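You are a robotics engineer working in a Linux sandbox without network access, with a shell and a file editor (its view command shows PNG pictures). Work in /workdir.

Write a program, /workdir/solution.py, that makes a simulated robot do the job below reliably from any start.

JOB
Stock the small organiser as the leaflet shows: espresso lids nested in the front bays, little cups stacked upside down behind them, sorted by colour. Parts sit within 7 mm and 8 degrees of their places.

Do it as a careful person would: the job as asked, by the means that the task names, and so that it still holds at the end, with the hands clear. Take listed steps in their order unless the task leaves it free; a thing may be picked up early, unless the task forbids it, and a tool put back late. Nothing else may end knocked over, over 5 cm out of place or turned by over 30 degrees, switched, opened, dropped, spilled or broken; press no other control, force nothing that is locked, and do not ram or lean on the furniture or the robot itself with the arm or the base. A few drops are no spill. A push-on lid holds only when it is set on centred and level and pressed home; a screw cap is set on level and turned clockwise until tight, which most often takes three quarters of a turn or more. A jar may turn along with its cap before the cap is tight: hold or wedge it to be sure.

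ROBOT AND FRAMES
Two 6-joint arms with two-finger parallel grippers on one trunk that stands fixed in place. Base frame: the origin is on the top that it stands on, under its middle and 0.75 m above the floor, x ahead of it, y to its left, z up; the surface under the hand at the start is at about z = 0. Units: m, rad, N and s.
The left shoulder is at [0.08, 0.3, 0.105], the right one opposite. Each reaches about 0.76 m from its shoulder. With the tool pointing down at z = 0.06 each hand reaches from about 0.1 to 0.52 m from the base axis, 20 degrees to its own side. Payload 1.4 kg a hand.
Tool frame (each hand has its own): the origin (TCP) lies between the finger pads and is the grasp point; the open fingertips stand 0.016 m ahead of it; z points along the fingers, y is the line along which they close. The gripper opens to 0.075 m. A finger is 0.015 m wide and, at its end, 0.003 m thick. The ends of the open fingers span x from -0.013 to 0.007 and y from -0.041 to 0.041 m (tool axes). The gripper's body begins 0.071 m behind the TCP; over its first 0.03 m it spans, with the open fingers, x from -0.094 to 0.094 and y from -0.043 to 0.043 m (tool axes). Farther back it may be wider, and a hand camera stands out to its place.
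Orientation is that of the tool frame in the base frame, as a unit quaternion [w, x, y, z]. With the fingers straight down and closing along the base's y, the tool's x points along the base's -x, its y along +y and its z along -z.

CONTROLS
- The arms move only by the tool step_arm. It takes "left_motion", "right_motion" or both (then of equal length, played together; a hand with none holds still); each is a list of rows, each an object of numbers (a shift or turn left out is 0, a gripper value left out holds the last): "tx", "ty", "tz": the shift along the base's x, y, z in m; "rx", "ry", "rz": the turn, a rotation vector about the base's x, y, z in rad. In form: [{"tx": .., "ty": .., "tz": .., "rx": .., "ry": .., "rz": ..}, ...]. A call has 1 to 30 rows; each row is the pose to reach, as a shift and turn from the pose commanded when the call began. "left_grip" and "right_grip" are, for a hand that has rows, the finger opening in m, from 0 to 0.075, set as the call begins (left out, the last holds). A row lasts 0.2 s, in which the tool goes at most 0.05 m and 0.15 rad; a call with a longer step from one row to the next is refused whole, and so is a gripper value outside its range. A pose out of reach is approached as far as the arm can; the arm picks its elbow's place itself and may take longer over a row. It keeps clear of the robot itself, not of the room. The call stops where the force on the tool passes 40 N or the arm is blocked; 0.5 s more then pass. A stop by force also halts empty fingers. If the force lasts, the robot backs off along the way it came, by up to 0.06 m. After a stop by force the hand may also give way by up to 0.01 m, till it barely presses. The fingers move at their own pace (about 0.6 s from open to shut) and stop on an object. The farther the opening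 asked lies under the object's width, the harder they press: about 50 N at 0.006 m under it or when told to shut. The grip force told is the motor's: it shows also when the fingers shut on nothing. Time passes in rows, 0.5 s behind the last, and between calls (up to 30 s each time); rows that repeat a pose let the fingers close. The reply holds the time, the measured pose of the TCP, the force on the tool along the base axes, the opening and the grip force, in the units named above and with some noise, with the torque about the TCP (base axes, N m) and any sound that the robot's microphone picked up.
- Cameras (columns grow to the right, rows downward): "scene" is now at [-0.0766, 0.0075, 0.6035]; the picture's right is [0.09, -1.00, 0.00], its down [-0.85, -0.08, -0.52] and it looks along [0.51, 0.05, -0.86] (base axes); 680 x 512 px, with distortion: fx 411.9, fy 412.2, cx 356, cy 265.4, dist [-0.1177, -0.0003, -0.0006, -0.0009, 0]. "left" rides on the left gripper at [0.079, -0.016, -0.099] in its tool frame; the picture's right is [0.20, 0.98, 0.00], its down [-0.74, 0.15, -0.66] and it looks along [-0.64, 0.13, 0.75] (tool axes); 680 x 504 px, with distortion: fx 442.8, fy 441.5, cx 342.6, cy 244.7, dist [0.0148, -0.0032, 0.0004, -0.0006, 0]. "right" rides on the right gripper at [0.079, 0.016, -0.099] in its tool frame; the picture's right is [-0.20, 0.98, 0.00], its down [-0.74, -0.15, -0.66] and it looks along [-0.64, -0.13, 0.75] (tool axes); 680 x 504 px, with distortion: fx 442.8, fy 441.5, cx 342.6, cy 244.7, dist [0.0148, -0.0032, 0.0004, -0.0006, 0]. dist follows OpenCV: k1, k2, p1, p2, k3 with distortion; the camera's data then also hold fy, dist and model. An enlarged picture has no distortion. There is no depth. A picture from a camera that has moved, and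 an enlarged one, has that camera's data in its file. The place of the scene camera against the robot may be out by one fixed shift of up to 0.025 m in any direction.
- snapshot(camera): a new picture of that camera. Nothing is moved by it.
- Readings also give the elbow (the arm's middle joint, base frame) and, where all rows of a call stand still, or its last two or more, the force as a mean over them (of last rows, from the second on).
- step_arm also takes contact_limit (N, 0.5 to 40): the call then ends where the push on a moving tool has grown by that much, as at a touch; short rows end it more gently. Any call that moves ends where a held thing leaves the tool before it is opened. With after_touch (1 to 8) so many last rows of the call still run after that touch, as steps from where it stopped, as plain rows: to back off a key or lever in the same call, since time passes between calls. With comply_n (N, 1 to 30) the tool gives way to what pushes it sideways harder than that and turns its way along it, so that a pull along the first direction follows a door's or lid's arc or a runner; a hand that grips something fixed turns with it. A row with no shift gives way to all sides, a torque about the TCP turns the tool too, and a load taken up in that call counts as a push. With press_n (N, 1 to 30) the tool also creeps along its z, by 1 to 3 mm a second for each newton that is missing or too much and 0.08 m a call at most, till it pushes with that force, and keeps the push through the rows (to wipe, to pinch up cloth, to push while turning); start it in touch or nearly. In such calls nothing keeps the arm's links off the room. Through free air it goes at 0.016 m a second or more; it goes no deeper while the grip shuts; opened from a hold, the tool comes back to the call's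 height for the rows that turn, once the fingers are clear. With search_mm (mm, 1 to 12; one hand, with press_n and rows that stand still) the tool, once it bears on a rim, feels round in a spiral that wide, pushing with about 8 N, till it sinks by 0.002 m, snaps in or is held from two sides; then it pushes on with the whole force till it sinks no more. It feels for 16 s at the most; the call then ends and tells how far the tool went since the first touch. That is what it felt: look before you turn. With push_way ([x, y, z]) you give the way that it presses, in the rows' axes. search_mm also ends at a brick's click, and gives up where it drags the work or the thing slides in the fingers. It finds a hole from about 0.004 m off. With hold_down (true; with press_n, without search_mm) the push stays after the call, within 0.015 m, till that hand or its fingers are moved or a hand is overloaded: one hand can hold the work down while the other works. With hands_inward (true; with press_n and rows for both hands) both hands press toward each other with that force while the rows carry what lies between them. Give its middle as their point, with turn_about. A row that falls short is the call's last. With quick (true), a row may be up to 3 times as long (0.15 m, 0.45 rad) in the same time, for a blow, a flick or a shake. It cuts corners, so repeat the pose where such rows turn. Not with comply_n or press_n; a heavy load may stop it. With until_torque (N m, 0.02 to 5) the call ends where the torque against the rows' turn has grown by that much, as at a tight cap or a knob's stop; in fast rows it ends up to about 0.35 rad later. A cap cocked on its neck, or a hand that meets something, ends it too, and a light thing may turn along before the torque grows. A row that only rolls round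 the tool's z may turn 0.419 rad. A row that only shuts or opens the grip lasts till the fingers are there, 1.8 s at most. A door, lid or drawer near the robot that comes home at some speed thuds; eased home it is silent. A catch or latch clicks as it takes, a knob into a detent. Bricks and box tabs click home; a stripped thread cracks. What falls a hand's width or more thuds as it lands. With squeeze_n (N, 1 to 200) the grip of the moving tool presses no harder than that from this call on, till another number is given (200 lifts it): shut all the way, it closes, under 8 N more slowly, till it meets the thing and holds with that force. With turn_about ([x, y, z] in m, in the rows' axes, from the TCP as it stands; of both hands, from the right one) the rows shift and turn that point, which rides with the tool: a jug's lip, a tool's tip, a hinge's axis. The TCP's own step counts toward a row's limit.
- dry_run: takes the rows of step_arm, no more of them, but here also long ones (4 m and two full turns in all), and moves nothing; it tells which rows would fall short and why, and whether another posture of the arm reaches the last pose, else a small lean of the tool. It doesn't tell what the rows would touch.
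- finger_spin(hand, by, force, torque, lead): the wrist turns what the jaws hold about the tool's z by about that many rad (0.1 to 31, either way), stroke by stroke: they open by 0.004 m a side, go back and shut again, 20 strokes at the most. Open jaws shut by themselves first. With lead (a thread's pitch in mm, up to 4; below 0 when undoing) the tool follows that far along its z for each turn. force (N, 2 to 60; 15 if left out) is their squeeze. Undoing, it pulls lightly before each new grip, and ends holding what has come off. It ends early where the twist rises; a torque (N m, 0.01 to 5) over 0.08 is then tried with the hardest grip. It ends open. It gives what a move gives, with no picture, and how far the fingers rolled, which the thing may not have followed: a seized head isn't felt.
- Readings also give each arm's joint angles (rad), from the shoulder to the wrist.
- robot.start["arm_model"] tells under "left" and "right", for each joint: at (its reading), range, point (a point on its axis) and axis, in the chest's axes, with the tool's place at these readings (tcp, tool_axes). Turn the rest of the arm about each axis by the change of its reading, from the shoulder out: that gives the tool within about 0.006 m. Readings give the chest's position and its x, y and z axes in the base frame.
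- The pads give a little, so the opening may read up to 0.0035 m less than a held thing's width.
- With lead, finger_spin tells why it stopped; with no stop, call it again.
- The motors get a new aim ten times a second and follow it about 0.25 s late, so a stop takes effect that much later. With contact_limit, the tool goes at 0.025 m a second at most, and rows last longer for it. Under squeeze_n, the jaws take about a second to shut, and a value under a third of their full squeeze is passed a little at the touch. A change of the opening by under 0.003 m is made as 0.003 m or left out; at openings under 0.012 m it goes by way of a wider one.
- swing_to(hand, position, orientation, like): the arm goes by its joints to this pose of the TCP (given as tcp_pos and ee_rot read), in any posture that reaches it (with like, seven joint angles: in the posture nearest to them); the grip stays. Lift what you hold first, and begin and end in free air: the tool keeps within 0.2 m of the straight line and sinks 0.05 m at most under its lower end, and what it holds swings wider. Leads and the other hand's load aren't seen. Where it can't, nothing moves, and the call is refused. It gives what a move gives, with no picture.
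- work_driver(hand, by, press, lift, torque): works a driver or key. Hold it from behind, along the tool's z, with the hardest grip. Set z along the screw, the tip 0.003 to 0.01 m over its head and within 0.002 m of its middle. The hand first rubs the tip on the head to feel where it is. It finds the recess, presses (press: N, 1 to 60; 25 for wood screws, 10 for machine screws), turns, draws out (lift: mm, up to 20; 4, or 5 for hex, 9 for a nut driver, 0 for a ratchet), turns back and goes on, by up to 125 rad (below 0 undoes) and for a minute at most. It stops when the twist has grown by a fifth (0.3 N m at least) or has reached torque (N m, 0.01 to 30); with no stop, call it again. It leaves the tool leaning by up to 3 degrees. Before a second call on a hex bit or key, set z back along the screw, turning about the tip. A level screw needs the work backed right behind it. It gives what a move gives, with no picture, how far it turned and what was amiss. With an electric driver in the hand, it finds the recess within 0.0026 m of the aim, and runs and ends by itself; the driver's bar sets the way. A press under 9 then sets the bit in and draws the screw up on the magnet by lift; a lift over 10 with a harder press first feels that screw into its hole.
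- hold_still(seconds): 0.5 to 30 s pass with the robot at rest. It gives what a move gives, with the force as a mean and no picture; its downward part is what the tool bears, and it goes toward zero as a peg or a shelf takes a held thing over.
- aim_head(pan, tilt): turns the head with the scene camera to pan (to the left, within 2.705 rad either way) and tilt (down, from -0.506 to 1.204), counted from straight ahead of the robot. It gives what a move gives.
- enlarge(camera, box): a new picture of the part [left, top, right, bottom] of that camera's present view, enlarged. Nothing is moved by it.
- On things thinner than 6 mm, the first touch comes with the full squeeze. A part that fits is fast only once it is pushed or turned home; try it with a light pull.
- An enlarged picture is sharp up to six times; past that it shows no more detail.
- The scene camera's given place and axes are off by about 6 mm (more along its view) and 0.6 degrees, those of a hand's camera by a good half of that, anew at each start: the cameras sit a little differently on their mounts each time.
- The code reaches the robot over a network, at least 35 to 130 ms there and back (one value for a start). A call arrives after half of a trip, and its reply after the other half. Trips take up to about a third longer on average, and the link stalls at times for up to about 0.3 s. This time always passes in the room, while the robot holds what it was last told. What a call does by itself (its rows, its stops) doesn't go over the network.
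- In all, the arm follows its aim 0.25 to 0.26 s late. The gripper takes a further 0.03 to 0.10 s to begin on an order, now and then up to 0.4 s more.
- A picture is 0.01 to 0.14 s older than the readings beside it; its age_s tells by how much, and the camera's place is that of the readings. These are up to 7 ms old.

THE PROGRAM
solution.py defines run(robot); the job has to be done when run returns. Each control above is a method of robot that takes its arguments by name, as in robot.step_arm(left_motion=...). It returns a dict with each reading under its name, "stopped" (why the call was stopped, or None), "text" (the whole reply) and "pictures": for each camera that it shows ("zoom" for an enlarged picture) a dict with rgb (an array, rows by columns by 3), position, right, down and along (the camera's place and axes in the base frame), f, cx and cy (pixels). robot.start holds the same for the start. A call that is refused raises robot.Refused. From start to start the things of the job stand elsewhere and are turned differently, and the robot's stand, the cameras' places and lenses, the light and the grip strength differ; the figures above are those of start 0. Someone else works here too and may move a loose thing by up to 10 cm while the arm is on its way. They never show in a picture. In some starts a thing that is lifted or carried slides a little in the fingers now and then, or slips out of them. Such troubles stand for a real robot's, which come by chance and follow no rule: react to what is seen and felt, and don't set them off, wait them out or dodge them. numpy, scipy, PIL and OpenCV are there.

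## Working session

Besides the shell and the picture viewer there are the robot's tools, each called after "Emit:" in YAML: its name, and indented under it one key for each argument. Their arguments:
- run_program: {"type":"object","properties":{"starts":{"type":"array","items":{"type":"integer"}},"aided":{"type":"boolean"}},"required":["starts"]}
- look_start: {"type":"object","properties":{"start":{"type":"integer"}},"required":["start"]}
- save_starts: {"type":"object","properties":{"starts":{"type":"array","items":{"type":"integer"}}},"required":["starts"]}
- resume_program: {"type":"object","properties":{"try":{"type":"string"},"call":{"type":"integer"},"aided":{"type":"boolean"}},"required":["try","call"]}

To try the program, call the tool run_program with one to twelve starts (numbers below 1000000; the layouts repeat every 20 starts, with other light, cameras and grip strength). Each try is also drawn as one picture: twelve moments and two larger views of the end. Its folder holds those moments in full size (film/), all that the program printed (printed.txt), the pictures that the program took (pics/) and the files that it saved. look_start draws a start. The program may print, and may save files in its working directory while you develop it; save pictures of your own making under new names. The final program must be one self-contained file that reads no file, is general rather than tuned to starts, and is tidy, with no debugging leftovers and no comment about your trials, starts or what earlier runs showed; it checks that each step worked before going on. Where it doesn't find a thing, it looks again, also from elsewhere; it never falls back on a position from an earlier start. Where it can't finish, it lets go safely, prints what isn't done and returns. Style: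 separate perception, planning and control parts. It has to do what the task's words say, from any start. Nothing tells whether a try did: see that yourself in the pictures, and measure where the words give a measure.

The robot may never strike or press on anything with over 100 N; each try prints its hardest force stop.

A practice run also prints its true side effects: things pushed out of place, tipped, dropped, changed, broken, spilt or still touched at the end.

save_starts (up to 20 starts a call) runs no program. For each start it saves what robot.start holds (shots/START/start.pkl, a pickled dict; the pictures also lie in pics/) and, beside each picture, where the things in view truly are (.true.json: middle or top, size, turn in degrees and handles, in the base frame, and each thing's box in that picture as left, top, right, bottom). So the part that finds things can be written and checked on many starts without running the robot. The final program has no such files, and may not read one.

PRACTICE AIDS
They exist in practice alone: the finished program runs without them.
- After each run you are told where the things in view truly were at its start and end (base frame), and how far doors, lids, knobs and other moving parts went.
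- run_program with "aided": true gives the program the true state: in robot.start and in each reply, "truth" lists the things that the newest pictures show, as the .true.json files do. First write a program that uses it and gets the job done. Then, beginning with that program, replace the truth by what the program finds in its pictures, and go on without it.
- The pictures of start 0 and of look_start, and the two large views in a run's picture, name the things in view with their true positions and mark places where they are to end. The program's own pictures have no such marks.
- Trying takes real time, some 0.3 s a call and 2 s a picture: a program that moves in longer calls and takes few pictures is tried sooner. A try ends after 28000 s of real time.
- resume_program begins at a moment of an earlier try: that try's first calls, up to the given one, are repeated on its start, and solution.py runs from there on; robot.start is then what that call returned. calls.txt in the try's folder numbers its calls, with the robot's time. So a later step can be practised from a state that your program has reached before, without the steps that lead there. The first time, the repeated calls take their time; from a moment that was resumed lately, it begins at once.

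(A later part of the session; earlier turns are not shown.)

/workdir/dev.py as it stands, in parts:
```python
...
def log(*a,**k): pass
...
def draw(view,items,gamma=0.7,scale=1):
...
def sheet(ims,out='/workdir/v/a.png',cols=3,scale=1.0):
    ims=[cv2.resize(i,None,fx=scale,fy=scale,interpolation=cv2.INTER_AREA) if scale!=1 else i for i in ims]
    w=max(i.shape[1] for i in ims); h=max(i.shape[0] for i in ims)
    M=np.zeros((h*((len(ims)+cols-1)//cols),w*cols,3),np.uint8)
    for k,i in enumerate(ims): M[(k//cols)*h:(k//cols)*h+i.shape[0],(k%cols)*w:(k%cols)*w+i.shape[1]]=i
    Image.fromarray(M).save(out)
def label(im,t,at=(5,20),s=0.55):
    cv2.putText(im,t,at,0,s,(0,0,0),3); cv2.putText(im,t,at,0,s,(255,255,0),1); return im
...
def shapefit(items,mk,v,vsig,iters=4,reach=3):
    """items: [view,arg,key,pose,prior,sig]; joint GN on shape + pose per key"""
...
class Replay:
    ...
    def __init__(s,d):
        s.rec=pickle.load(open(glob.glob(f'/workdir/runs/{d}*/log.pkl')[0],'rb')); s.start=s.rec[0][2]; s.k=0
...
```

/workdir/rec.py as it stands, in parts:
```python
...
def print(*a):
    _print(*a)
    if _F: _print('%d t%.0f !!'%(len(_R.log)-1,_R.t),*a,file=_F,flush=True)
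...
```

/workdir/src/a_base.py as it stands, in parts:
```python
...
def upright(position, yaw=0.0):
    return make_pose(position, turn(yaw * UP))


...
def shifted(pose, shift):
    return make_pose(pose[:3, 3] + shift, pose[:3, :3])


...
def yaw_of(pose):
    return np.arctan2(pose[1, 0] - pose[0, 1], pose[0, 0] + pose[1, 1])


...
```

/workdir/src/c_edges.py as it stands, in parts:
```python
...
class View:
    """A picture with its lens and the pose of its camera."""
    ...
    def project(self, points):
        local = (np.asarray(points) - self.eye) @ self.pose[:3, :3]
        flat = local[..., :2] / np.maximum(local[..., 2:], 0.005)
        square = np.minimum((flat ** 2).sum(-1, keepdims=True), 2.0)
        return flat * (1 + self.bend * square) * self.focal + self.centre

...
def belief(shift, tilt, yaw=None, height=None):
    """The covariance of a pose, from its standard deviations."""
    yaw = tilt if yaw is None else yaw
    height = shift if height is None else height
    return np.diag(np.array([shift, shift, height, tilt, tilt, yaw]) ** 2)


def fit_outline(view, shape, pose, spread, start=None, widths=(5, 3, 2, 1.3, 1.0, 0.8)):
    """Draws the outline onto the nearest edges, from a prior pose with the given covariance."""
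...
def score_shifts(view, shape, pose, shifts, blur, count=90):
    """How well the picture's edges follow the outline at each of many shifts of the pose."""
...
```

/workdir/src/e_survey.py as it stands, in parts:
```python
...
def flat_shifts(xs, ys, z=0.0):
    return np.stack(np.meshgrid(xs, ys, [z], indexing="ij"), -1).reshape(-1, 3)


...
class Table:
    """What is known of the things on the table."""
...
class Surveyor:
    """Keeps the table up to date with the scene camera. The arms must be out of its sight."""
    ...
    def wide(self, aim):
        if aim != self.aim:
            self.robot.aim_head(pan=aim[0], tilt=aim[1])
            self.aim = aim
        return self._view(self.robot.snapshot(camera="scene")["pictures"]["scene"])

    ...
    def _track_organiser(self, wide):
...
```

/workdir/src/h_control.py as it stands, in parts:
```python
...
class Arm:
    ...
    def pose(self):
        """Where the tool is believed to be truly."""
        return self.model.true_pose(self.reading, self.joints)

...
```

```bash
cd /workdir; cat src/i_job.py rec.py dev.py ed.py pv.py t6.py t12.py t13.py
```

```text
# =============================================================================
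# The job
# =============================================================================

class Job:
    """Moves one part at a time, and looks over the table with both arms at rest before each move."""
    PATIENCE = 7      # steps in a row that may fail
    MOST_STEPS = 70

    def __init__(self, robot):
        self.robot, self.table = robot, Table()
        self.surveyor = Surveyor(robot, self.table)
        self.arms = {hand: Arm(robot, hand) for hand in HANDS}
        self.planner = None
        self.uncalibrated = list(self.arms.values())
        self.away = None       # the arm that isn't at rest
        self.way_out = None    # the height to which it must rise before it may go sideways
        self.held = None       # the move whose part is in the hand
        self.in_hand = None    # that part's pose in the tool
        self.aim = None        # the hand and the tool pose that are being tried
        self.failures = []     # those that did not work

    def run(self):
        for arm in self.arms.values():
            self.withdraw(arm)
        failed = 0
        for _ in range(self.MOST_STEPS):
            try:
                self.survey()
                if not self.next_step():
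                    break
                failed = 0
            except Trouble as trouble:
                print(f"Trying again, because {trouble}.")
                self.failures += [self.aim] if self.aim else []
                failed += 1
            self.aim = None
            self.go_to_rest()
            if failed >= self.PATIENCE:
                break
        self.report()

    def next_step(self):
        """Returns whether there was anything left to do."""
        bay = next((bay for bay in LEAFLET if self.table.lacking(bay)), None)
        if bay is None:
            return False
        if self.uncalibrated:
            self.calibrate(self.uncalibrated[0])
            return True
        move = self.planner.next_move(bay, self.held)
        if move is None:
            raise Trouble(f"none of the {bay} can be found or reached")
        log('MOVE', move=move)  #DEV
        if self.held is None:
            self.pick(move)
        if move.target.bay is None:
            self.set_down(move)
        else:
            self.stock(move)
        return True

    def report(self):
        for bay in LEAFLET:
            if self.table.lacking(bay):
                print(f"Not done: {self.table.lacking(bay)} of the {bay} not in place.")

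    def survey(self):
        self.table.carried = [self.held.part] if self.held else []
        if not self.surveyor.survey():
            raise Trouble("the organiser is not to be seen")
        self.planner = Planner(self.table, {hand: arm.model for hand, arm in self.arms.items()}, self.failures)
        log('survey', table=self.table)  #DEV

    # ---- Getting about

    def withdraw(self, arm):
        """Takes an arm from where it starts out of the scene camera's sight."""
        found = arm.find_mount(self.robot.start["pictures"][arm.name])
        model = arm.model
        arm.follow([*model.way(arm.pose, model.gate, 8), *model.way(model.gate, model.parking, 12)], grip=OPEN)
        if not found:
            arm.find_mount(self.robot.snapshot(camera=arm.name)["pictures"][arm.name])

    def route(self, arm, start, end):
        points = gripper_points(arm.gap)
        if self.held:
            points = np.vstack([points, apply(self.in_hand, self.held.part.shape.hull())])
        return self.planner.route(arm.name, start, end, points)

    def travel(self, arm, goal):
        lead = [arm.pose] if self.away is arm else arm.model.way(arm.pose, arm.model.gate, 12)
        self.away = arm
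        arm.follow([*lead, *self.route(arm, lead[-1], goal)])
        arm.settle(goal, 10 * MM)

    def rise(self, arm):
        if self.way_out is not None:
            arm.follow([shifted(arm.pose, (self.way_out - arm.pose[2, 3]) * UP)], pace=0.01)
            self.way_out = None

    def go_to_rest(self):
        for _ in range(3):
            arm = self.away
            if arm is None:
                return
            try:
                self.rise(arm)
                if self.held:
                    self.check_hold(arm)
                gate = arm.model.gate
                arm.follow([*self.route(arm, arm.pose, gate), *arm.model.way(gate, arm.model.parking, 12)],
                           grip=None if self.held else OPEN)
                self.away = None
            except Trouble as trouble:
                print(f"Drawing back again, because {trouble}.")

    # ---- Looking with a hand's camera

    def calibrate(self, arm):
        """Learns how far the arm's readings are out, by looking at the organiser from two sides."""
        organiser, side = self.table.organiser, arm.model.side
        arm.model.forget()
        for (x, y, z), yaw, lean in (((-0.10, 0.07, 0.125), -20, 15), ((-0.06, 0.12, 0.135), -75, 20)):
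            self.travel(arm, organiser @ tool_pose((x, side * y, z), side * yaw * DEG, lean * DEG))
            self.sight_organiser(arm, arm.view())
        self.go_to_rest()
        self.survey()
        if np.linalg.norm(difference(self.table.organiser, organiser) * (1, 1, 1, 0.1, 0.1, 0.1)) > 4 * MM:
            raise Trouble("the organiser has been moved")
        self.uncalibrated.remove(arm)

    def sight_organiser(self, arm, view):
        found = arm.locate(view, ORGANISER, self.table.organiser)
        if found is None:
            raise Trouble("the organiser is not where it was")
        return upright(found[:3, 3], yaw_of(found))

    def sight_part(self, arm, part):
        view = arm.view()
        found = arm.locate(view, part.shape, part.pose)
        if found is None:
            raise Trouble(f"the {part} is not there")
        angle = mark_turn(view, part.shape, found, part.colour)
        log('mark', mark=angle)  #DEV
        if angle is not None:
            part.pose = upright(part.place, yaw_of(found) + angle)
            if abs(angle) > 12 * DEG:
                raise Trouble(f"the {part} is turned otherwise than it seemed")
        return upright(found[:3, 3], yaw_of(part.pose))

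    def check_hold(self, arm):
        """Makes sure that the part is in the hand and notes how it sits; returns the view of that."""
        view, part = arm.view(), self.held.part
        seen = arm.see_held(view, part, self.in_hand)
        if seen is None:
            self.held = None
            raise Trouble(f"the {part.colour} {part.shape.name} is not in the hand")
        self.in_hand = seen
        return view

    # ---- Handling a part

    def pick(self, move):
        arm, part = self.arms[move.hand], move.part
        site = self.planner.site_at(part.pose)
        self.aim = move.hand, part.pose @ move.grasp
        self.travel(arm, site.look_from(part.pose @ move.grasp))
        hover = shifted(self.sight_part(arm, part) @ move.grasp, site.hover * UP)
        arm.follow([hover])
        arm.settle(hover)
        pose = self.sight_part(arm, part)
        self.way_out = hover[2, 3]
        arm.descend(pose @ move.grasp)
        if part.shape is LID and site.bay is None:
            arm.step([(0, 0, -2 * MM, 0, 0, 0)])
        arm.grip(HANDLING[part.shape].closed)
        log('grip', err=difference(pose @ move.grasp, arm.pose), arm=arm)  #DEV
        if not arm.feels_part:
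            arm.grip(OPEN)
            raise Trouble(f"the fingers missed the {part}")
        self.table.loose.remove(part)
        self.held, self.in_hand = move, inverse(arm.pose) @ pose
        self.rise(arm)
        self.check_hold(arm)

    def tool_for(self, pose):
        return pose @ inverse(self.in_hand)

    def let_go(self, arm, site, pose, opening):
        """Lowers the held part from over the site to pose, and rises without it."""
        self.way_out = self.tool_for(site.pose)[2, 3] + site.hover
        arm.descend(self.tool_for(pose))
        arm.grip(opening)
        log('open', err=difference(self.tool_for(pose), arm.pose), arm=arm)  #DEV
        self.held = None
        self.rise(arm)

    def set_down(self, move):
        arm, site = self.arms[move.hand], move.target
        self.aim = move.hand, site.pose @ move.grasp
        self.travel(arm, shifted(self.tool_for(site.pose), site.hover * UP))
        self.check_hold(arm)
        self.let_go(arm, site, shifted(site.pose, 1.5 * MM * UP), OPEN)
        self.table.loose.append(Part(move.part.shape, move.part.colour, site.pose))

    def stock(self, move):
        arm, site, bay = self.arms[move.hand], move.target, move.target.bay
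        seat, handling = inverse(self.table.organiser) @ site.pose, HANDLING[bay.shape]
        self.aim = move.hand, site.pose @ move.grasp
        self.travel(arm, site.look_from(self.tool_for(site.pose)))
        pose = self.sight_organiser(arm, self.check_hold(arm)) @ seat
        hover = shifted(self.tool_for(pose), site.hover * UP)
        arm.follow([hover], pace=0.015)
        arm.settle(hover)
        pose = self.sight_organiser(arm, self.check_hold(arm)) @ seat
        drop = handling.drop if self.table.stocked[bay] else 2.5 * MM
        self.let_go(arm, site, shifted(pose, drop * UP), handling.released)
        arm.follow([site.look_from(site.pose @ move.grasp)], grip=OPEN)
        self.check_seat(arm, bay, seat)

    def check_seat(self, arm, bay, seat):
        view = arm.view()
        organiser = self.sight_organiser(arm, view)
        fit = search_outline(view, CrownShape(bay.shape), organiser @ seat, belief(4 * MM, 3 * DEG), 10 * MM, 4 * MM)
        angle = mark_turn(view, bay.shape, fit.pose, bay.colour)
        pose = inverse(organiser) @ fit.pose @ upright((0, 0, 0), angle or 0.0)
        log('SEAT', fit=fit, err=difference(pose, seat), mark=angle)  #DEV
        self.table.stocked[bay].append(seat)


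def run(robot):
    Job(robot).run()


# ---- dev recording
import pickle as _pk, time as _tm
class Rec:
    def __init__(s,robot):
        s._r=robot; s.start=robot.start; s.Refused=robot.Refused; s.log=[('start',{},robot.start)]; s.truth=robot.start.get('truth'); s.t=0
    def __getattr__(s,n):
        f=getattr(s._r,n)
        def g(**a):
            r=f(**a); s.log.append((n,a,r)); s.t=r.get('time_s',s.t)
            if r.get('truth'): s.truth=r['truth']
            return r
        return g
    def save(s): _pk.dump(s.log,open('log.pkl','wb'))
np.set_printoptions(precision=1,suppress=True,linewidth=200)
def md(d): return np.r_[d[:3]/MM,d[3:]/DEG]
_R=None; _F=None; _print=print
def print(*a):
    _print(*a)
    if _F: _print('%d t%.0f !!'%(len(_R.log)-1,_R.t),*a,file=_F,flush=True)
def log(tag,fit=None,err=None,arm=None,move=None,table=None,**k):
    o=['%d t%.0f'%(len(_R.log)-1,_R.t) if _R else '',tag]
    if fit is not None: o.append('s%.2f v%.2f'%(fit.support,fit.seen))
    if err is not None: o.append(str(md(err)))
    if arm is not None: o.append('gap %.1f/%.1f Fz %.1f'%(arm.gap/MM,arm.state[arm.name+'_grip_force'],arm.state[arm.name+'_force'][2]))
    if 'mark' in k: m=k.pop('mark'); o.append('mark '+('None' if m is None else '%.0f'%(m/DEG)))
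    if move is not None:
        G=move.part.pose@move.grasp; Q=move.target.pose@move.grasp; yaw=lambda G: np.arctan2(-G[0,1],G[1,1])/DEG
        o.append('%s %s lean %.0f yaw %.0f -> %.0f %s cost %.1f'%(move.part,move.hand,np.arcsin(-move.grasp[2,0]*-1)/DEG*-1,yaw(G),yaw(Q),'BAY' if move.target.bay else move.target.pose[:2,3]/MM,move.cost))
    if table is not None:
        o.append('org %s %.1f loose %d all %s'%(table.organiser[:2,3]/MM,yaw_of(table.organiser)/DEG,len(table.loose),table.all_found()))
    if k: o.append(str(k))
    if tag in('SEAT','survey') and _R and _R.truth:
        T=_R.truth if isinstance(_R.truth,list) else _R.truth['things']
        org=[t for t in T if t['name']=='small organiser']
        if org and tag=='survey':
            O=upright((*org[0]['centre'][:2],0),(org[0]['yaw']+90)*DEG)
            for t in T:
                if t['name'] in('espresso lid','little paper cup'):
                    p=apply(inverse(O),t['centre'])/MM
                    if abs(p[0])<80 and abs(p[1])<101: o.append('\n      TRUE %s %s z %.0f yaw %.0f tilt %s'%(t['name'][-3:],np.array([p[0]-np.sign(p[0])*38.3,p[1]-np.sign(p[1])*49.5]),t['foot_top_z'][0]*1000,t['yaw']-org[0]['yaw'],t['tilt']))
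                    elif t['tilt']>3: o.append('\n      TRUE TIPPED %s'%t)
    _print(*o,file=_F,flush=True)
_run=run
def run(robot):
    global _R,_F
    _R=Rec(robot); _F=open('dev.txt','w')
    try: _run(_R)
    finally: _R.save()
import pickle, json, sys, glob, os, dataclasses
exec(''.join(open(f).read() for f in sorted(glob.glob('/workdir/src/*.py'))))
def log(*a,**k): pass
from PIL import Image
from scipy.optimize import least_squares
np.set_printoptions(precision=2,suppress=True,linewidth=170)
def loadlog(d): return {n:e for n,e in pickle.load(open(f'/workdir/runs/{d}/log.pkl','rb')) if 'pic' in e}
def toolpose(e,h):
    q=e[h+'_ee_rot']; return make_pose(e[h+'_tcp_pos'],Rotation.from_quat([q[1],q[2],q[3],q[0]]).as_matrix())
def draw(view,items,gamma=0.7,scale=1):
    im=(255*(view.rgb/255)**gamma).astype(np.uint8)
    im[view.open==0]=(im[view.open==0]*0.6+np.array([0,0,70])).astype(np.uint8)
    im=cv2.resize(im,None,fx=scale,fy=scale,interpolation=cv2.INTER_CUBIC)
    for it in items:
        shape,pose=it[:2]; col=it[2] if len(it)>2 else (255,0,0)
        _,px,_=outline_in(view,shape,pose)
        for p in px:
            if np.abs(p).max()<3000: cv2.circle(im,tuple(np.rint(((p+0.5)*scale-0.5)*16).astype(int)),14,col,-1,cv2.LINE_AA,4)
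    return im
def sheet(ims,out='/workdir/v/a.png',cols=3,scale=1.0):
    ims=[cv2.resize(i,None,fx=scale,fy=scale,interpolation=cv2.INTER_AREA) if scale!=1 else i for i in ims]
    w=max(i.shape[1] for i in ims); h=max(i.shape[0] for i in ims)
    M=np.zeros((h*((len(ims)+cols-1)//cols),w*cols,3),np.uint8)
    for k,i in enumerate(ims): M[(k//cols)*h:(k//cols)*h+i.shape[0],(k%cols)*w:(k%cols)*w+i.shape[1]]=i
    Image.fromarray(M).save(out)
def label(im,t,at=(5,20),s=0.55):
    cv2.putText(im,t,at,0,s,(0,0,0),3); cv2.putText(im,t,at,0,s,(255,255,0),1); return im
def mmdeg(d): return np.r_[d[:3]/MM,d[3:]/DEG]
def nominal(h):
    s=1 if h=='right' else -1
    R=np.array([[-s*0.2030,0.9792,0],[-0.7384,-s*0.1531,-0.6569],[-0.6432,-s*0.1334,0.7540]]).T
    return make_pose([0.079,s*0.0162,-0.0996],Rotation.from_matrix(R).as_matrix())
U=np.array([MM,MM,MM,DEG,DEG,DEG])
def shapefit(items,mk,v,vsig,iters=4,reach=3):
    """items: [view,arg,key,pose,prior,sig]; joint GN on shape + pose per key"""
    v0=v.copy(); keys=sorted({i[2] for i in items}); poses={i[2]:i[3] for i in items}; pri={i[2]:(i[4],i[5]) for i in items}
    n=len(v)
    for it in range(iters):
        N=n+6*len(keys); H=np.zeros((N,N)); g=np.zeros(N); rs=[]
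        for view,arg,key,*_ in items:
            pose=poses[key]; pts,px,nr=outline_in(view,mk(v,arg),pose)
            off,stg=edges_across(view,px,nr,reach); w=stg*np.exp(-0.5*(off/(reach*0.6))**2); k=w.argmax(1); ar=np.arange(len(k))
            r=off[ar,k]; W=((w.max(1)>0.3)&view.shows(px))/(1+(r/1.0)**2)/4
            J=np.zeros((len(r),N))
            for j in range(n):
                for e in (1e-3,-1e-3,1e-5):
                    v2=v.copy(); v2[j]+=e; p2=outline_in(view,mk(v2,arg),pose)[1]
                    if p2.shape==px.shape and np.abs(p2-px).max()<1: J[:,j]=((p2-px)*nr).sum(1)/e; break
            o=n+6*keys.index(key)
            for j in range(6):
                d=np.zeros(6); d[j]=1e-3*U[j]
                J[:,o+j]=((view.project(apply(moved(pose,d)@inverse(pose),pts))-px)*nr).sum(1)/1e-3
            H+=J.T@(J*W[:,None]); g+=J.T@(W*r); rs.append(r[W>0])
        H[:n,:n]+=np.diag(1/vsig**2); g[:n]+=(v0-v)/vsig**2
        for k in keys:
            o=n+6*keys.index(k); s=np.array(pri[k][1]); H[o:o+6,o:o+6]+=np.diag(1/s**2); g[o:o+6]+=mmdeg(difference(pri[k][0],poses[k]))/s**2
        d=np.linalg.solve(H,g); v=v+d[:n]
        for k in keys: o=n+6*keys.index(k); poses[k]=moved(poses[k],d[o:o+6]*U)
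    print(v,'+-',np.sqrt(np.diag(np.linalg.inv(H))[:n]),'res',np.median(np.abs(np.concatenate(rs))),len(np.concatenate(rs)))
    return v,poses
class Replay:
    class Refused(Exception): pass
    def __init__(s,d):
        s.rec=pickle.load(open(glob.glob(f'/workdir/runs/{d}*/log.pkl')[0],'rb')); s.start=s.rec[0][2]; s.k=0
    def __getattr__(s,n):
        def g(**a):
            s.k+=1
            if s.k>=len(s.rec): raise SystemExit('end of log')
            assert s.rec[s.k][0]==n,(s.k,n,s.rec[s.k][0])
            return s.rec[s.k][2]
        return g
def sub(f,a,b,n=1):
    f='/workdir/src/'+f if '/' not in f else f
    s=open(f).read(); assert a in s,(f,a); open(f,'w').write(s.replace(a,b,n))
def between(f,a,b,new):
    f='/workdir/src/'+f if '/' not in f else f
    s=open(f).read(); i=s.index(a); j=s.index(b,i+1) if b else len(s); open(f,'w').write(s[:i]+new+s[j:])
from dev import *
# pv.py run cols scale gamma call call ...   (pictures by call index; a-b ranges take all hand pictures)
d=glob.glob('runs/'+sys.argv[1])[0]; rec=pickle.load(open(d+'/log.pkl','rb')); ims=[]
for a in sys.argv[5:]:
    ks=range(int(a.split('-')[0]),int(a.split('-')[1])+1) if '-' in a else [int(a)]
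    for k in ks:
        if k<len(rec):
            for n,p in (rec[k][2].get('pictures') or {}).items():
                if '-' in a and n not in HANDS: continue
                ims.append(label(np.ascontiguousarray((255*(np.asarray(p['rgb'])/255)**float(sys.argv[4])).astype(np.uint8)),'%d %s'%(k,n),(5,30),1.0))
sheet(ims,cols=int(sys.argv[2]),scale=float(sys.argv[3]))
from dev import *
exec(open('rec.py').read())
import time
def bigorg(T):
    # true clutter of the big organiser etc. from the truth list
    lid=[t for t in T if t['name']=='cup lid' and t['centre'][1]>0.2][0]['centre']
    cups=[t for t in T if t['name']=='paper cup']
    def dist(p):
        x=p[...,0]-(lid[0]-0.053); y=p[...,1]-(lid[1]-0.057); z=p[...,2]
        d=np.maximum.reduce([-x,-y,z-np.interp(x,(0,0.18),(0.058,0.135))])
        for t in T:
            if t['name'] in('paper cup','cup lid'):
                d=np.minimum(d,np.maximum.reduce([np.hypot(p[...,0]-t['centre'][0],p[...,1]-t['centre'][1])-t['size'][0]/2,z-t['foot_top_z'][1],t['foot_top_z'][0]-z]))
        return d.min(-1)
    return dist
for d in sorted(glob.glob('runs/008_*')):
    if len(sys.argv)>1 and d.split('start')[1] not in sys.argv[1:]: continue
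    r=Replay.__new__(Replay)
    r.rec=pickle.load(open(d+'/log.pkl','rb')); r.start=r.rec[0][2]; r.k=4
    t=Table(); s=Surveyor(r,t); s.survey()
    T=r.rec[6][2]['truth']; T=T if isinstance(T,list) else T['things']
    o=[x for x in T if x['name']=='small organiser'][0]; shift=np.r_[np.array(o['centre'][:2])-t.organiser[:2,3],0]
    dist=bigorg(json.load(open(glob.glob('/workdir/shots/%d/**/*scene*.true.json'%(int(d.split('start')[1])%20),recursive=True)[0]))['things'])
    models={h:Arm(r,h).model for h in HANDS}
    print(d); n=0
    for bay in LEAFLET:
        while t.lacking(bay):
            t0=time.time(); P=Planner(t,models,[]); m=P.next_move(bay); dt=time.time()-t0
            if m is None: print('   NO MOVE',bay); break
            G=m.part.pose@m.grasp; Q=m.target.pose@m.grasp
            yaw=lambda G: np.arctan2(-G[0,1],G[1,1])/DEG
            pts=gripper_points(OPEN); n+=1
            load=apply(inverse(m.grasp),m.part.shape.hull())
            t.loose.remove(m.part)
            rt=P.route(m.hand,shifted(G,HOVER*UP),m.target.look_from(Q) if m.target.bay else shifted(Q,HOVER*UP),np.vstack([gripper_points(0.06),load]))
            print('  %-30s %-5s lean %2.0f yaw %4.0f -> %4.0f %s cost %5.1f | known %3.0f %3.0f clut %3.0f %3.0f true %3.0f %3.0f | z %3.0f rt %3.0f %3.0f | %.1fs'%(m.part,m.hand,np.arccos(-G[2,2])/DEG,yaw(G),yaw(Q),'BAY        ' if m.target.bay else '(%3.0f,%5.0f)'%tuple(Q[:2,3]/MM),m.cost,
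              P.room.to_known(apply(G,pts))/MM,P.room.to_known(apply(Q,gripper_points(HANDLING[bay.shape].released)),None,m.target.bay)/MM,P.room.to_clutter(apply(G,pts)[None])[0]/MM,P.room.to_clutter(apply(Q,pts)[None])[0]/MM,dist(apply(G,pts)+shift)/MM,dist(apply(G@STANDOFF,pts)+shift)/MM,
              np.array(rt)[:,2,3].max()/MM,P.room.to_known(apply(np.array(rt),np.vstack([pts,load]))).min()/MM,dist(apply(np.array(rt),np.vstack([pts,load]))+shift).min()/MM,dt))
            if m.target.bay: t.stocked[bay].append(bay.seat(len(t.stocked[bay])))
            else: t.loose.append(Part(m.part.shape,m.part.colour,m.target.pose))
            if n>30: break
from dev import *
@dataclass(frozen=True)
class Board:
    v: tuple
    def outline(s,eye):
        w,h,lean,y0,y1,z0,z1=s.v
        P=lambda y,u:(u*MM*np.sin(lean*DEG),y*MM,u*MM*np.cos(lean*DEG))
        lines=[]
        for a,b,c,d in((-w,w,0,h),(y0,y1,z0,z1)):
            c4=[P(a,c),P(b,c),P(b,d),P(a,d),P(a,c)]; lines+=zip(c4,c4[1:])
        pts=[];tan=[]
        for (a,b),n in zip(lines,(50,40,50,40,18,18,18,18)):
            a,b=np.array(a),np.array(b); pts.append(a+np.outer((np.arange(n)+.5)/n,b-a)); tan.append(np.tile((b-a)/np.linalg.norm(b-a),(n,1)))
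        return np.vstack(pts),np.vstack(tan)
views=[]
for d in ['010_start0','010_start13','010_start1','008_start12','008_start2','008_start4','008_start6','008_start23']:
    rec=pickle.load(open('runs/'+d+'/log.pkl','rb'))
    r=Replay.__new__(Replay); r.rec=rec; r.start=rec[0][2]
    r.k=[k for k,e in enumerate(rec) if e[0]=='aim_head'][0]-1
    t=Table(); s=Surveyor(r,t); k0=r.k; w=s.wide(s.AIMS[0]); s._track_organiser(w); views.append((w,t.organiser))
w=views[0][0]
def res(p):
    pose=upright((p[0],p[1],0),p[2]); W,H,L=p[3:6]; P=lambda y,u:(u*np.sin(L),y,u*np.cos(L))
    return (w.project(apply(pose,[P(W,H),P(-W,H),P(-W,0),P(-p[6],p[8]),P(-p[7],p[8]),P(-p[7],p[9]),P(-p[6],p[9])]))-[(225,37),(462,38),(447,200),(441,197),(371,197),(372,141),(446,141)]).ravel()
p=least_squares(res,[0.5,0,0,0.17,0.25,0.2,0.16,0.05,0.01,0.1]).x; print(p*1000,res(p))
v=np.array([p[3]/MM,p[4]/MM,p[5]/DEG,-p[6]/MM,-p[7]/MM,p[8]/MM,p[9]/MM]); B=Board(tuple(v)); items=[]
for k,(w,o) in enumerate(views):
    sh=flat_shifts(np.arange(-0.1,0.1,0.004),np.arange(-0.15,0.15,0.004)); pose=upright((0.52,0,0))
    sc=score_shifts(w,B,pose,sh,2.5); f=fit_outline(w,B,shifted(pose,sh[sc.argmax()]),belief(0.01,0.3*DEG,yaw=3*DEG,height=1*MM))
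    print(f.support,f.pose[:3,3],yaw_of(f.pose)/DEG,(f.pose-o)[:2,3]*1000); items.append([w,None,k,f.pose,upright(f.pose[:3,3]*(1,1,0)),(10,10,0.5,0.2,0.2,3)])
v,poses=shapefit(items,lambda v,a:Board(tuple(v)),v,np.full(7,8.0))
sheet([draw(w,[(Board(tuple(v)),poses[k])],0.6)[:300,150:600] for k,(w,o) in enumerate(views)],cols=3)
from dev import *
rec=pickle.load(open(glob.glob('runs/'+sys.argv[1])[0]+'/log.pkl','rb'))
a,b=int(sys.argv[2]),int(sys.argv[3])
for k in range(a,min(b,len(rec))):
    nm,ar,r=rec[k]
    T=r.get('truth')
    if T and any(h in r.get('pictures',{}) for h in HANDS):
        T=T if isinstance(T,list) else T['things']
        print(k,[ (t['centre'],t['size'],t['yaw'],t['tilt']) for t in T if t['name']=='little paper cup'])
    if nm=='step_arm':
        for h in HANDS:
            if h+'_motion' in ar and r[h+'_finger_gap']<0.07: print('   ',k,ar.get(h+'_grip'),r[h+'_finger_gap'],r[h+'_grip_force'],r['stopped'] and 'STOP',[l for l in r['text'].split('\n') if 'sound' in l or 'heard' in l])
```

```bash
cd /workdir; ls runs | tr '\n' ' '; ls shots | tr '\n' ' '; ls shots/0 shots/0/pics; python - <<'E'
import json,glob
T=json.load(open(glob.glob('/workdir/shots/0/**/*scene*.true.json',recursive=True)[0]))
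for t in T['things']: print(t['name'],t.get('centre'),t.get('size'),t.get('yaw'),t.get('foot_top_z'))
print({k:v for k,v in T.items() if k!='things'})
E
python pv.py 010_start0 2 1.0 0.7 5 6 7 8 >/dev/null; head -12 runs/010_start0/calls.txt
```

```text
002_start11 003_start11 004_start11 005_start11 006_start11 007_start11 008_start1 008_start12 008_start13 008_start2 008_start23 008_start29 008_start4 008_start6 009_start1 010_start0 010_start1 010_start13 010_start9 011_start0 011_start21 011_start29 011_start33 012_start21 013_start21 0 1 10 11 12 13 14 15 16 17 18 19 2 3 4 5 6 7 8 9 shots/0:
pics
start.pkl

shots/0/pics:
000_left.json
000_left.png
000_left.true.json
000_right.json
000_right.png
000_right.true.json
000_scene.json
000_scene.png
000_scene.true.json
small organiser [0.332, 0.025, 0.033] [0.201, 0.157, 0.066] -90.0 [0.0, 0.066]
little paper cup [0.447, -0.138, 0.031] [0.062, 0.062, 0.062] -115.0 [0.0, 0.062]
little paper cup [0.437, 0.283, 0.031] [0.062, 0.062, 0.062] -45.0 [0.0, 0.062]
little paper cup [0.457, 0.183, 0.031] [0.062, 0.062, 0.062] -66.0 [0.0, 0.062]
little paper cup [0.462, -0.26, 0.031] [0.062, 0.062, 0.062] 4.0 [0.0, 0.062]
espresso lid [0.238, -0.161, 0.008] [0.065, 0.065, 0.015] -60.0 [0.0, 0.015]
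espresso lid [0.332, -0.23, 0.008] [0.065, 0.065, 0.015] 33.0 [0.0, 0.015]
espresso lid [0.339, 0.283, 0.008] [0.065, 0.065, 0.015] 116.0 [0.0, 0.015]
espresso lid [0.247, 0.19, 0.008] [0.065, 0.065, 0.015] -161.0 [0.0, 0.015]
espresso lid [0.345, 0.189, 0.008] [0.065, 0.065, 0.015] -130.0 [0.0, 0.015]
espresso lid [0.226, 0.287, 0.008] [0.065, 0.065, 0.015] -62.0 [0.0, 0.015]
espresso lid [0.349, -0.138, 0.008] [0.065, 0.065, 0.015] 36.0 [0.0, 0.015]
cup lid [0.346, 0.387, 0.041] [0.095, 0.095, 0.017] 120.0 [0.033, 0.05]
cup lid [0.346, 0.387, 0.035] [0.095, 0.095, 0.017] 30.0 [0.027, 0.044]
paper cup [0.39, -0.42, 0.065] [0.09, 0.09, 0.13] -70.0 [0.0, 0.13]
paper cup [0.526, 0.388, 0.157] [0.09, 0.09, 0.13] 157.0 [0.092, 0.222]
{'time_s': 0.0}
1 4.0 s step_arm
2 7.9 s step_arm
3 9.1 s aim_head
4 9.1 s snapshot
5 12.0 s enlarge
6 15.8 s enlarge
7 16.4 s enlarge
8 16.7 s enlarge
9 17.2 s enlarge
10 22.3 s step_arm
11 22.4 s snapshot
12 25.7 s step_arm
```

View /workdir/v/a.png

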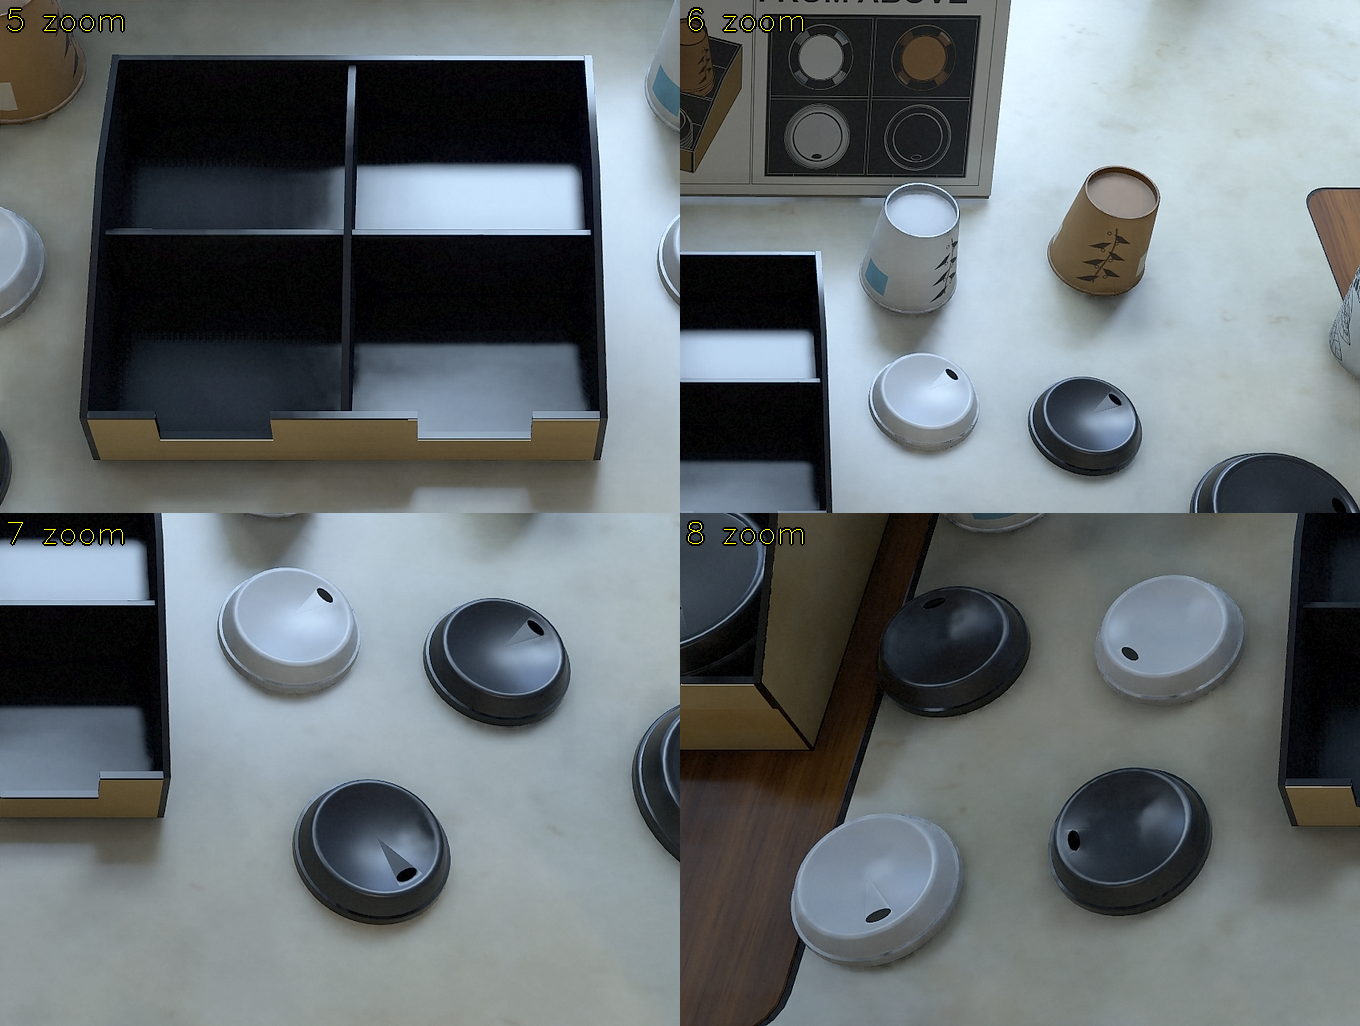

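```bash
cd /workdir; cat > t15.py <<'E'
from dev import *
views=[]
for d in ['010_start0','010_start13','010_start1','010_start9','008_start12','008_start2','008_start4','008_start6','008_start23']:
    rec=pickle.load(open('runs/'+d+'/log.pkl','rb'))
    r=Replay.__new__(Replay); r.rec=rec; r.start=rec[0][2]
    r.k=[k for k,e in enumerate(rec) if e[0]=='aim_head'][0]-1
    t=Table(); s=Surveyor(r,t); k0=r.k; w=s.wide(s.AIMS[0]); s._track_organiser(w); views.append((w.rgb.astype(np.uint8),w.pose,w.focal,w.centre,w.bend,t.organiser,d))
pickle.dump(views,open('v/wides.pkl','wb'))
sheet([label(cv2.resize((255*(v[0]/255.)**0.7).astype(np.uint8)[20:340,0:230],None,fx=2,fy=2,interpolation=cv2.INTER_CUBIC),v[-1]) for v in views[:6]],cols=3)
E
python t15.py
```

```text
(no output)
```

View /workdir/v/a.png

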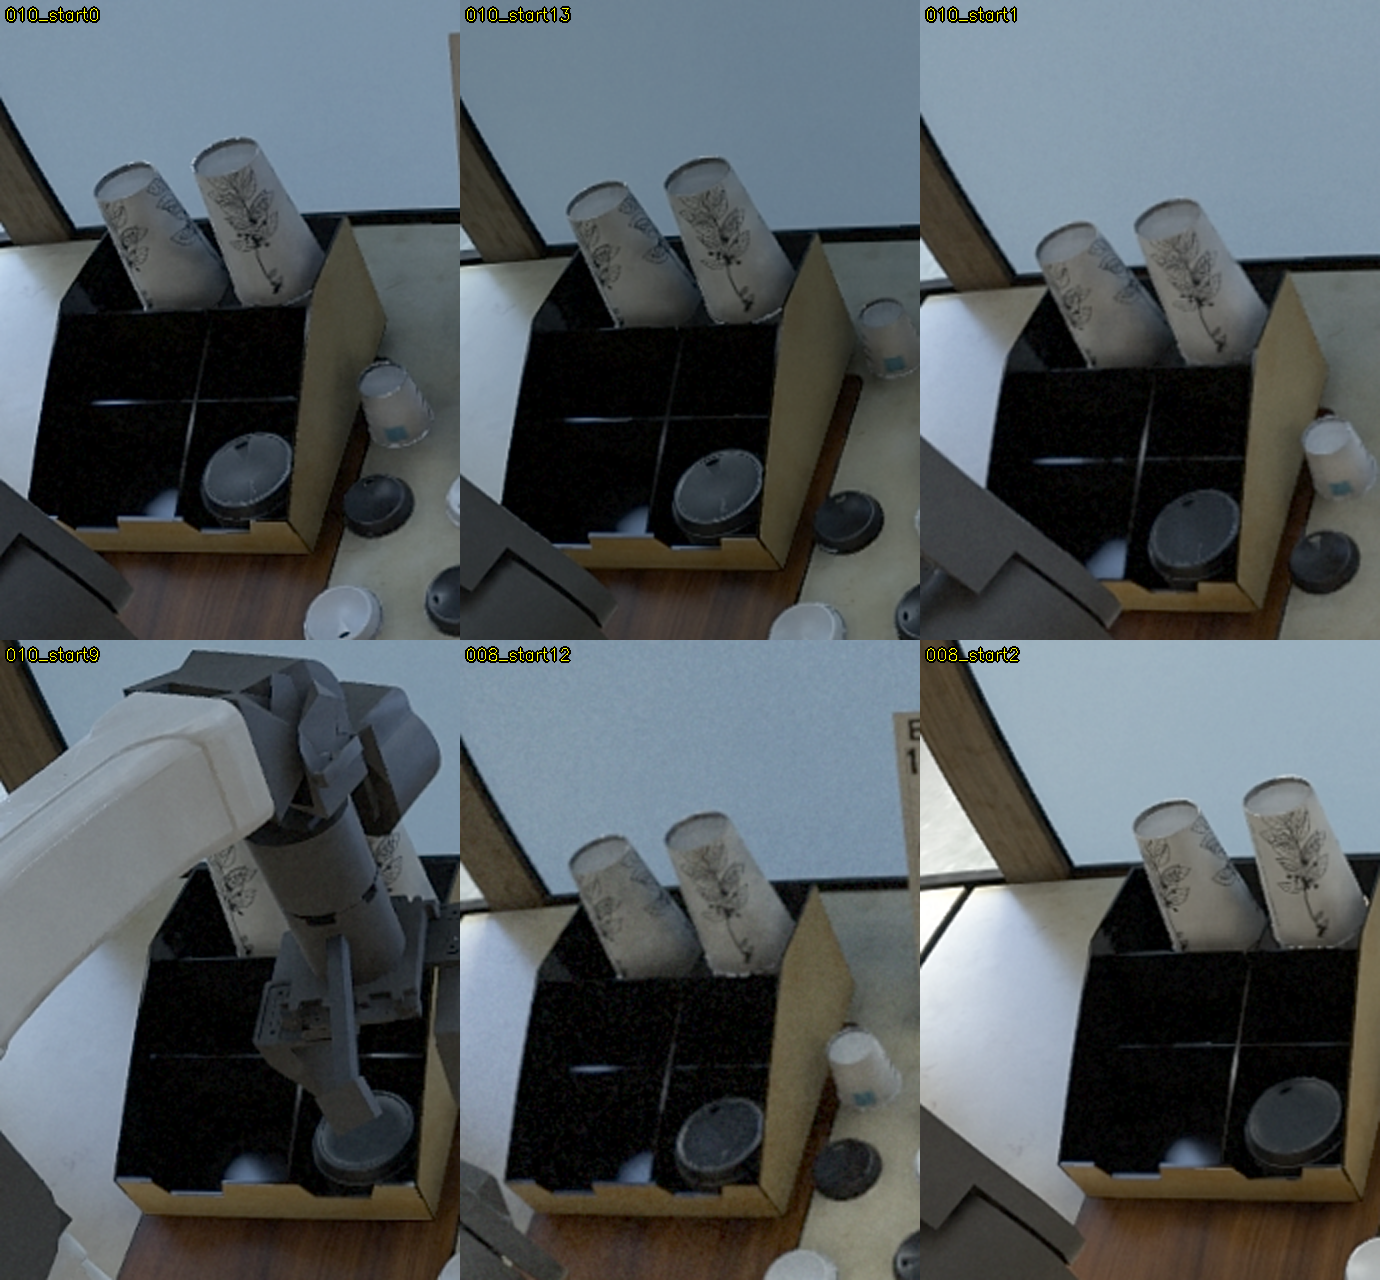

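```bash
cd /workdir; cat > t16.py <<'E'
from dev import *
def mkview(v):
    w=View.__new__(View); View.__init__(w,dict(rgb=v[0],f=v[2][0],fy=v[2][1],cx=v[3][0],cy=v[3][1],dist=[v[4]]),v[1]); return w
W=[v for v in pickle.load(open('v/wides.pkl','rb')) if v[-1]!='010_start9']; views=[mkview(v) for v in W]
@dataclass(frozen=True)
class Big:
    v: tuple
    def outline(s,eye):
        a,b,foot,low,high,knee=np.array(s.v)*MM
        lines=[((-a,-b,foot),(a,-b,foot)),((a,-b,foot),(a,-b,high)),((-a,-b,foot),(-a,-b,low)),((-a,-b,foot),(-a,b,foot))]
        for y in(-b,b): lines+=[((-a,y,low),(knee,y,high)),((knee,y,high),(a,y,high))]
        pts=[];tan=[]
        for (p,q),n in zip(lines,(50,24,10,40,40,20,40,20)):
            p,q=np.array(p),np.array(q); pts.append(p+np.outer((np.arange(n)+.5)/n,q-p)); tan.append(np.tile((q-p)/np.linalg.norm(q-p),(n,1)))
        return np.vstack(pts),np.vstack(tan)
w=views[0]
def res(p):
    x,y,a,b,low,high,knee=p; foot=0.005
    P=np.array([(-a,-b,foot),(-a,-b,low),(knee,-b,high),(a,-b,high),(a,-b,foot),(knee,b,high),(a,b,high)])+(x,y,0)
    return (w.project(P)-[(153.5,296.5),(144,281),(156,167.5),(172.5,129),(193,181),(31,170),(53.5,136)]).ravel()
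p=least_squares(res,[0.45,0.45,0.15,0.11,0.06,0.14,0.05]).x; print(p*1000,res(p))
v=np.array([p[2]/MM,p[3]/MM,5,p[4]/MM,p[5]/MM,p[6]/MM]); B=Big(tuple(v)); items=[]
for k,w in enumerate(views):
    sh=flat_shifts(np.arange(-0.15,0.15,0.004),np.arange(-0.2,0.15,0.004)); pose=upright((p[0],p[1],0))
    sc=score_shifts(w,B,pose,sh,2.5); f=fit_outline(w,B,shifted(pose,sh[sc.argmax()]),belief(0.01,0.3*DEG,yaw=3*DEG,height=1*MM))
    n=int(W[k][-1].split('start')[1])%20
    T=json.load(open(glob.glob('/workdir/shots/%d/**/*scene*.true.json'%n,recursive=True)[0]))['things']
    lid=[t for t in T if t['name']=='cup lid' and t['centre'][1]>0.2][0]['centre']; org=[t for t in T if t['name']=='small organiser'][0]['centre']
    print(W[k][-1],'%.2f %.2f'%(f.support,f.seen),f.pose[:3,3]*1000,'%.1f'%(yaw_of(f.pose)/DEG),(f.pose[:2,3]-W[k][5][:2,3]-(np.array(lid)-org)[:2])*1000); items.append([w,None,k,f.pose,upright(f.pose[:3,3]*(1,1,0)),(10,10,0.5,0.2,0.2,3)])
v,poses=shapefit(items,lambda v,a:Big(tuple(v)),v,np.array([8,8,2,8,8,8.0]))
sheet([draw(w,[(Big(tuple(v)),poses[k])],0.6,2)[120:720,0:560] for k,w in enumerate(views[:4])],cols=4,scale=0.7)
E
python t16.py
```

```text
[427.07 470.96 142.56 126.84  51.71 136.55  40.03] [ 1.   -0.25 -0.5   0.37 -0.06 -1.67 -0.2   0.47 -0.32 -0.3  -0.48  1.4   0.6   0.03]
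010_start0 0.72 1.00 [426.19 469.87   2.21] 0.1 [83.51 71.61]
010_start13 0.73 1.00 [436.58 469.35   2.23] -0.2 [87.99 70.3 ]
010_start1 0.69 1.00 [373.99 450.58   1.56] 0.4 [82.43 71.41]
008_start12 0.77 1.00 [409.34 467.83   2.18] 0.3 [82.83 71.58]
008_start2 0.84 1.00 [432.62 356.18   1.41] -0.4 [88.53 70.14]
008_start4 0.82 1.00 [434.03 344.69   1.07] 0.3 [81.95 71.25]
008_start6 0.80 1.00 [392.28 382.03   1.27] 0.2 [84.2  70.67]
008_start23 0.69 1.00 [450.42 461.63   1.99] -0.9 [90.88 69.36]
[145.29 126.39   5.4   56.66 138.89  37.22] +- [0.65 0.43 1.65 1.73 1.38 1.58] res 0.1511346995830536 1759
```

View /workdir/v/a.png

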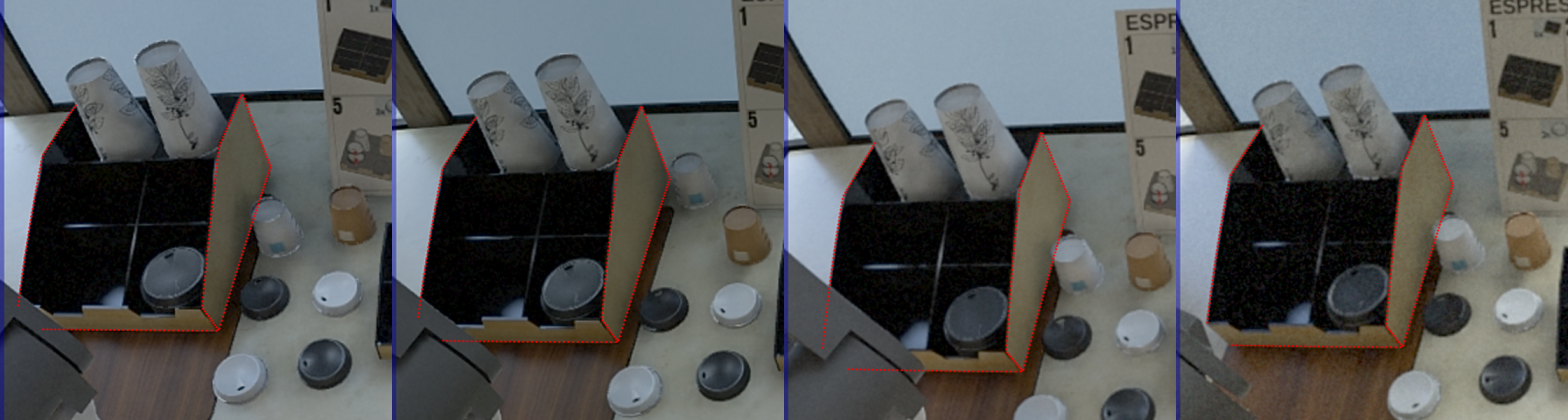

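```bash
cd /workdir; python - <<'E'
import json,glob
for n in range(20):
    T=json.load(open(glob.glob('/workdir/shots/%d/**/*scene*.true.json'%n,recursive=True)[0]))['things']
    lid=[t for t in T if t['name']=='cup lid' and t['centre'][1]>0.2]
    l=lid[0]['centre'] if lid else [0,0]
    o=[t for t in T if t['name']=='small organiser'][0]
    print(n,l[:2],[ (round(1000*(t['centre'][0]-l[0])),round(1000*(t['centre'][1]-l[1])),t['foot_top_z']) for t in T if t['name']=='paper cup' and t['centre'][1]>0.2],'| left parts',[ (t['name'][-3:],round(1000*(t['centre'][0]-l[0])),round(1000*(t['centre'][1]-l[1]))) for t in T if t['name'] in('little paper cup','espresso lid') and t['centre'][1]>l[1]-0.14], {t['name'] for t in T}-{'paper cup','cup lid','small organiser','little paper cup','espresso lid'})
E
```

```text
0 [0.346, 0.387] [(180, 1, [0.092, 0.222])] | left parts [('cup', 91, -104), ('lid', -7, -104), ('lid', -120, -100)] set()
1 [0.296, 0.387] [(180, 0, [0.092, 0.222]), (180, 0, [0.108, 0.238])] | left parts [('cup', 91, -104), ('lid', -7, -104), ('lid', -120, -94)] set()
2 [0.346, 0.287] [(180, 0, [0.092, 0.222]), (180, 0, [0.108, 0.238])] | left parts [('cup', 91, -104), ('lid', -7, -104), ('lid', -124, -88)] set()
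3 [0.346, 0.388] [] | left parts [('cup', 91, -105), ('lid', -7, -105), ('lid', -102, -103)] set()
4 [0.346, 0.287] [(180, 0, [0.092, 0.222])] | left parts [('cup', 91, -104), ('lid', -7, -104), ('lid', -113, -101)] set()
5 [0.346, 0.387] [(180, 1, [0.092, 0.222])] | left parts [('cup', 91, -104), ('lid', -7, -104), ('lid', -111, -91)] set()
6 [0.296, 0.287] [] | left parts [('cup', 91, -104), ('lid', -7, -104), ('lid', -103, -96)] {'cup organiser'}
7 [0.346, 0.387] [(180, 1, [0.092, 0.222])] | left parts [('cup', 91, -104), ('lid', -7, -104), ('lid', -111, -91)] set()
8 [0.296, 0.387] [(180, 0, [0.108, 0.238])] | left parts [('cup', 91, -104), ('lid', -7, -104), ('lid', -123, -90)] set()
9 [0.346, 0.287] [(180, 0, [0.092, 0.222])] | left parts [('cup', 91, -104), ('lid', -7, -104), ('lid', -114, -102)] set()
10 [0.346, 0.337] [] | left parts [('cup', 91, -104), ('lid', -7, -104), ('lid', -102, -102)] set()
11 [0.346, 0.387] [(180, 0, [0.092, 0.222])] | left parts [('cup', 91, -104), ('lid', -7, -104), ('lid', -116, -101)] set()
12 [0.346, 0.387] [(180, 1, [0.092, 0.222])] | left parts [('cup', 91, -104), ('lid', -7, -104), ('lid', -123, -90)] set()
13 [0.346, 0.387] [(180, 1, [0.092, 0.222])] | left parts [('cup', 202, -106), ('lid', -7, -104), ('lid', -121, -96)] set()
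14 [0.346, 0.387] [(180, 1, [0.092, 0.222])] | left parts [('cup', 91, -104), ('lid', -7, -104), ('lid', -124, -99)] set()
15 [0.346, 0.387] [(180, 1, [0.092, 0.222])] | left parts [('cup', 91, -104), ('lid', -7, -104), ('lid', -102, -102)] set()
16 [0.346, 0.387] [(180, 1, [0.092, 0.222])] | left parts [('cup', 91, -104), ('lid', -7, -104), ('lid', -124, -87)] set()
17 [0.346, 0.387] [(180, 1, [0.092, 0.222])] | left parts [('cup', 91, -104), ('lid', -7, -104), ('lid', -102, -102)] set()
18 [0.346, 0.387] [(180, 1, [0.092, 0.222])] | left parts [('cup', 91, -104), ('lid', -7, -104), ('lid', -121, -89)] set()
19 [0.346, 0.387] [(180, 1, [0.092, 0.222])] | left parts [('cup', 91, -104), ('lid', -7, -104), ('lid', -102, -102)] set()
```

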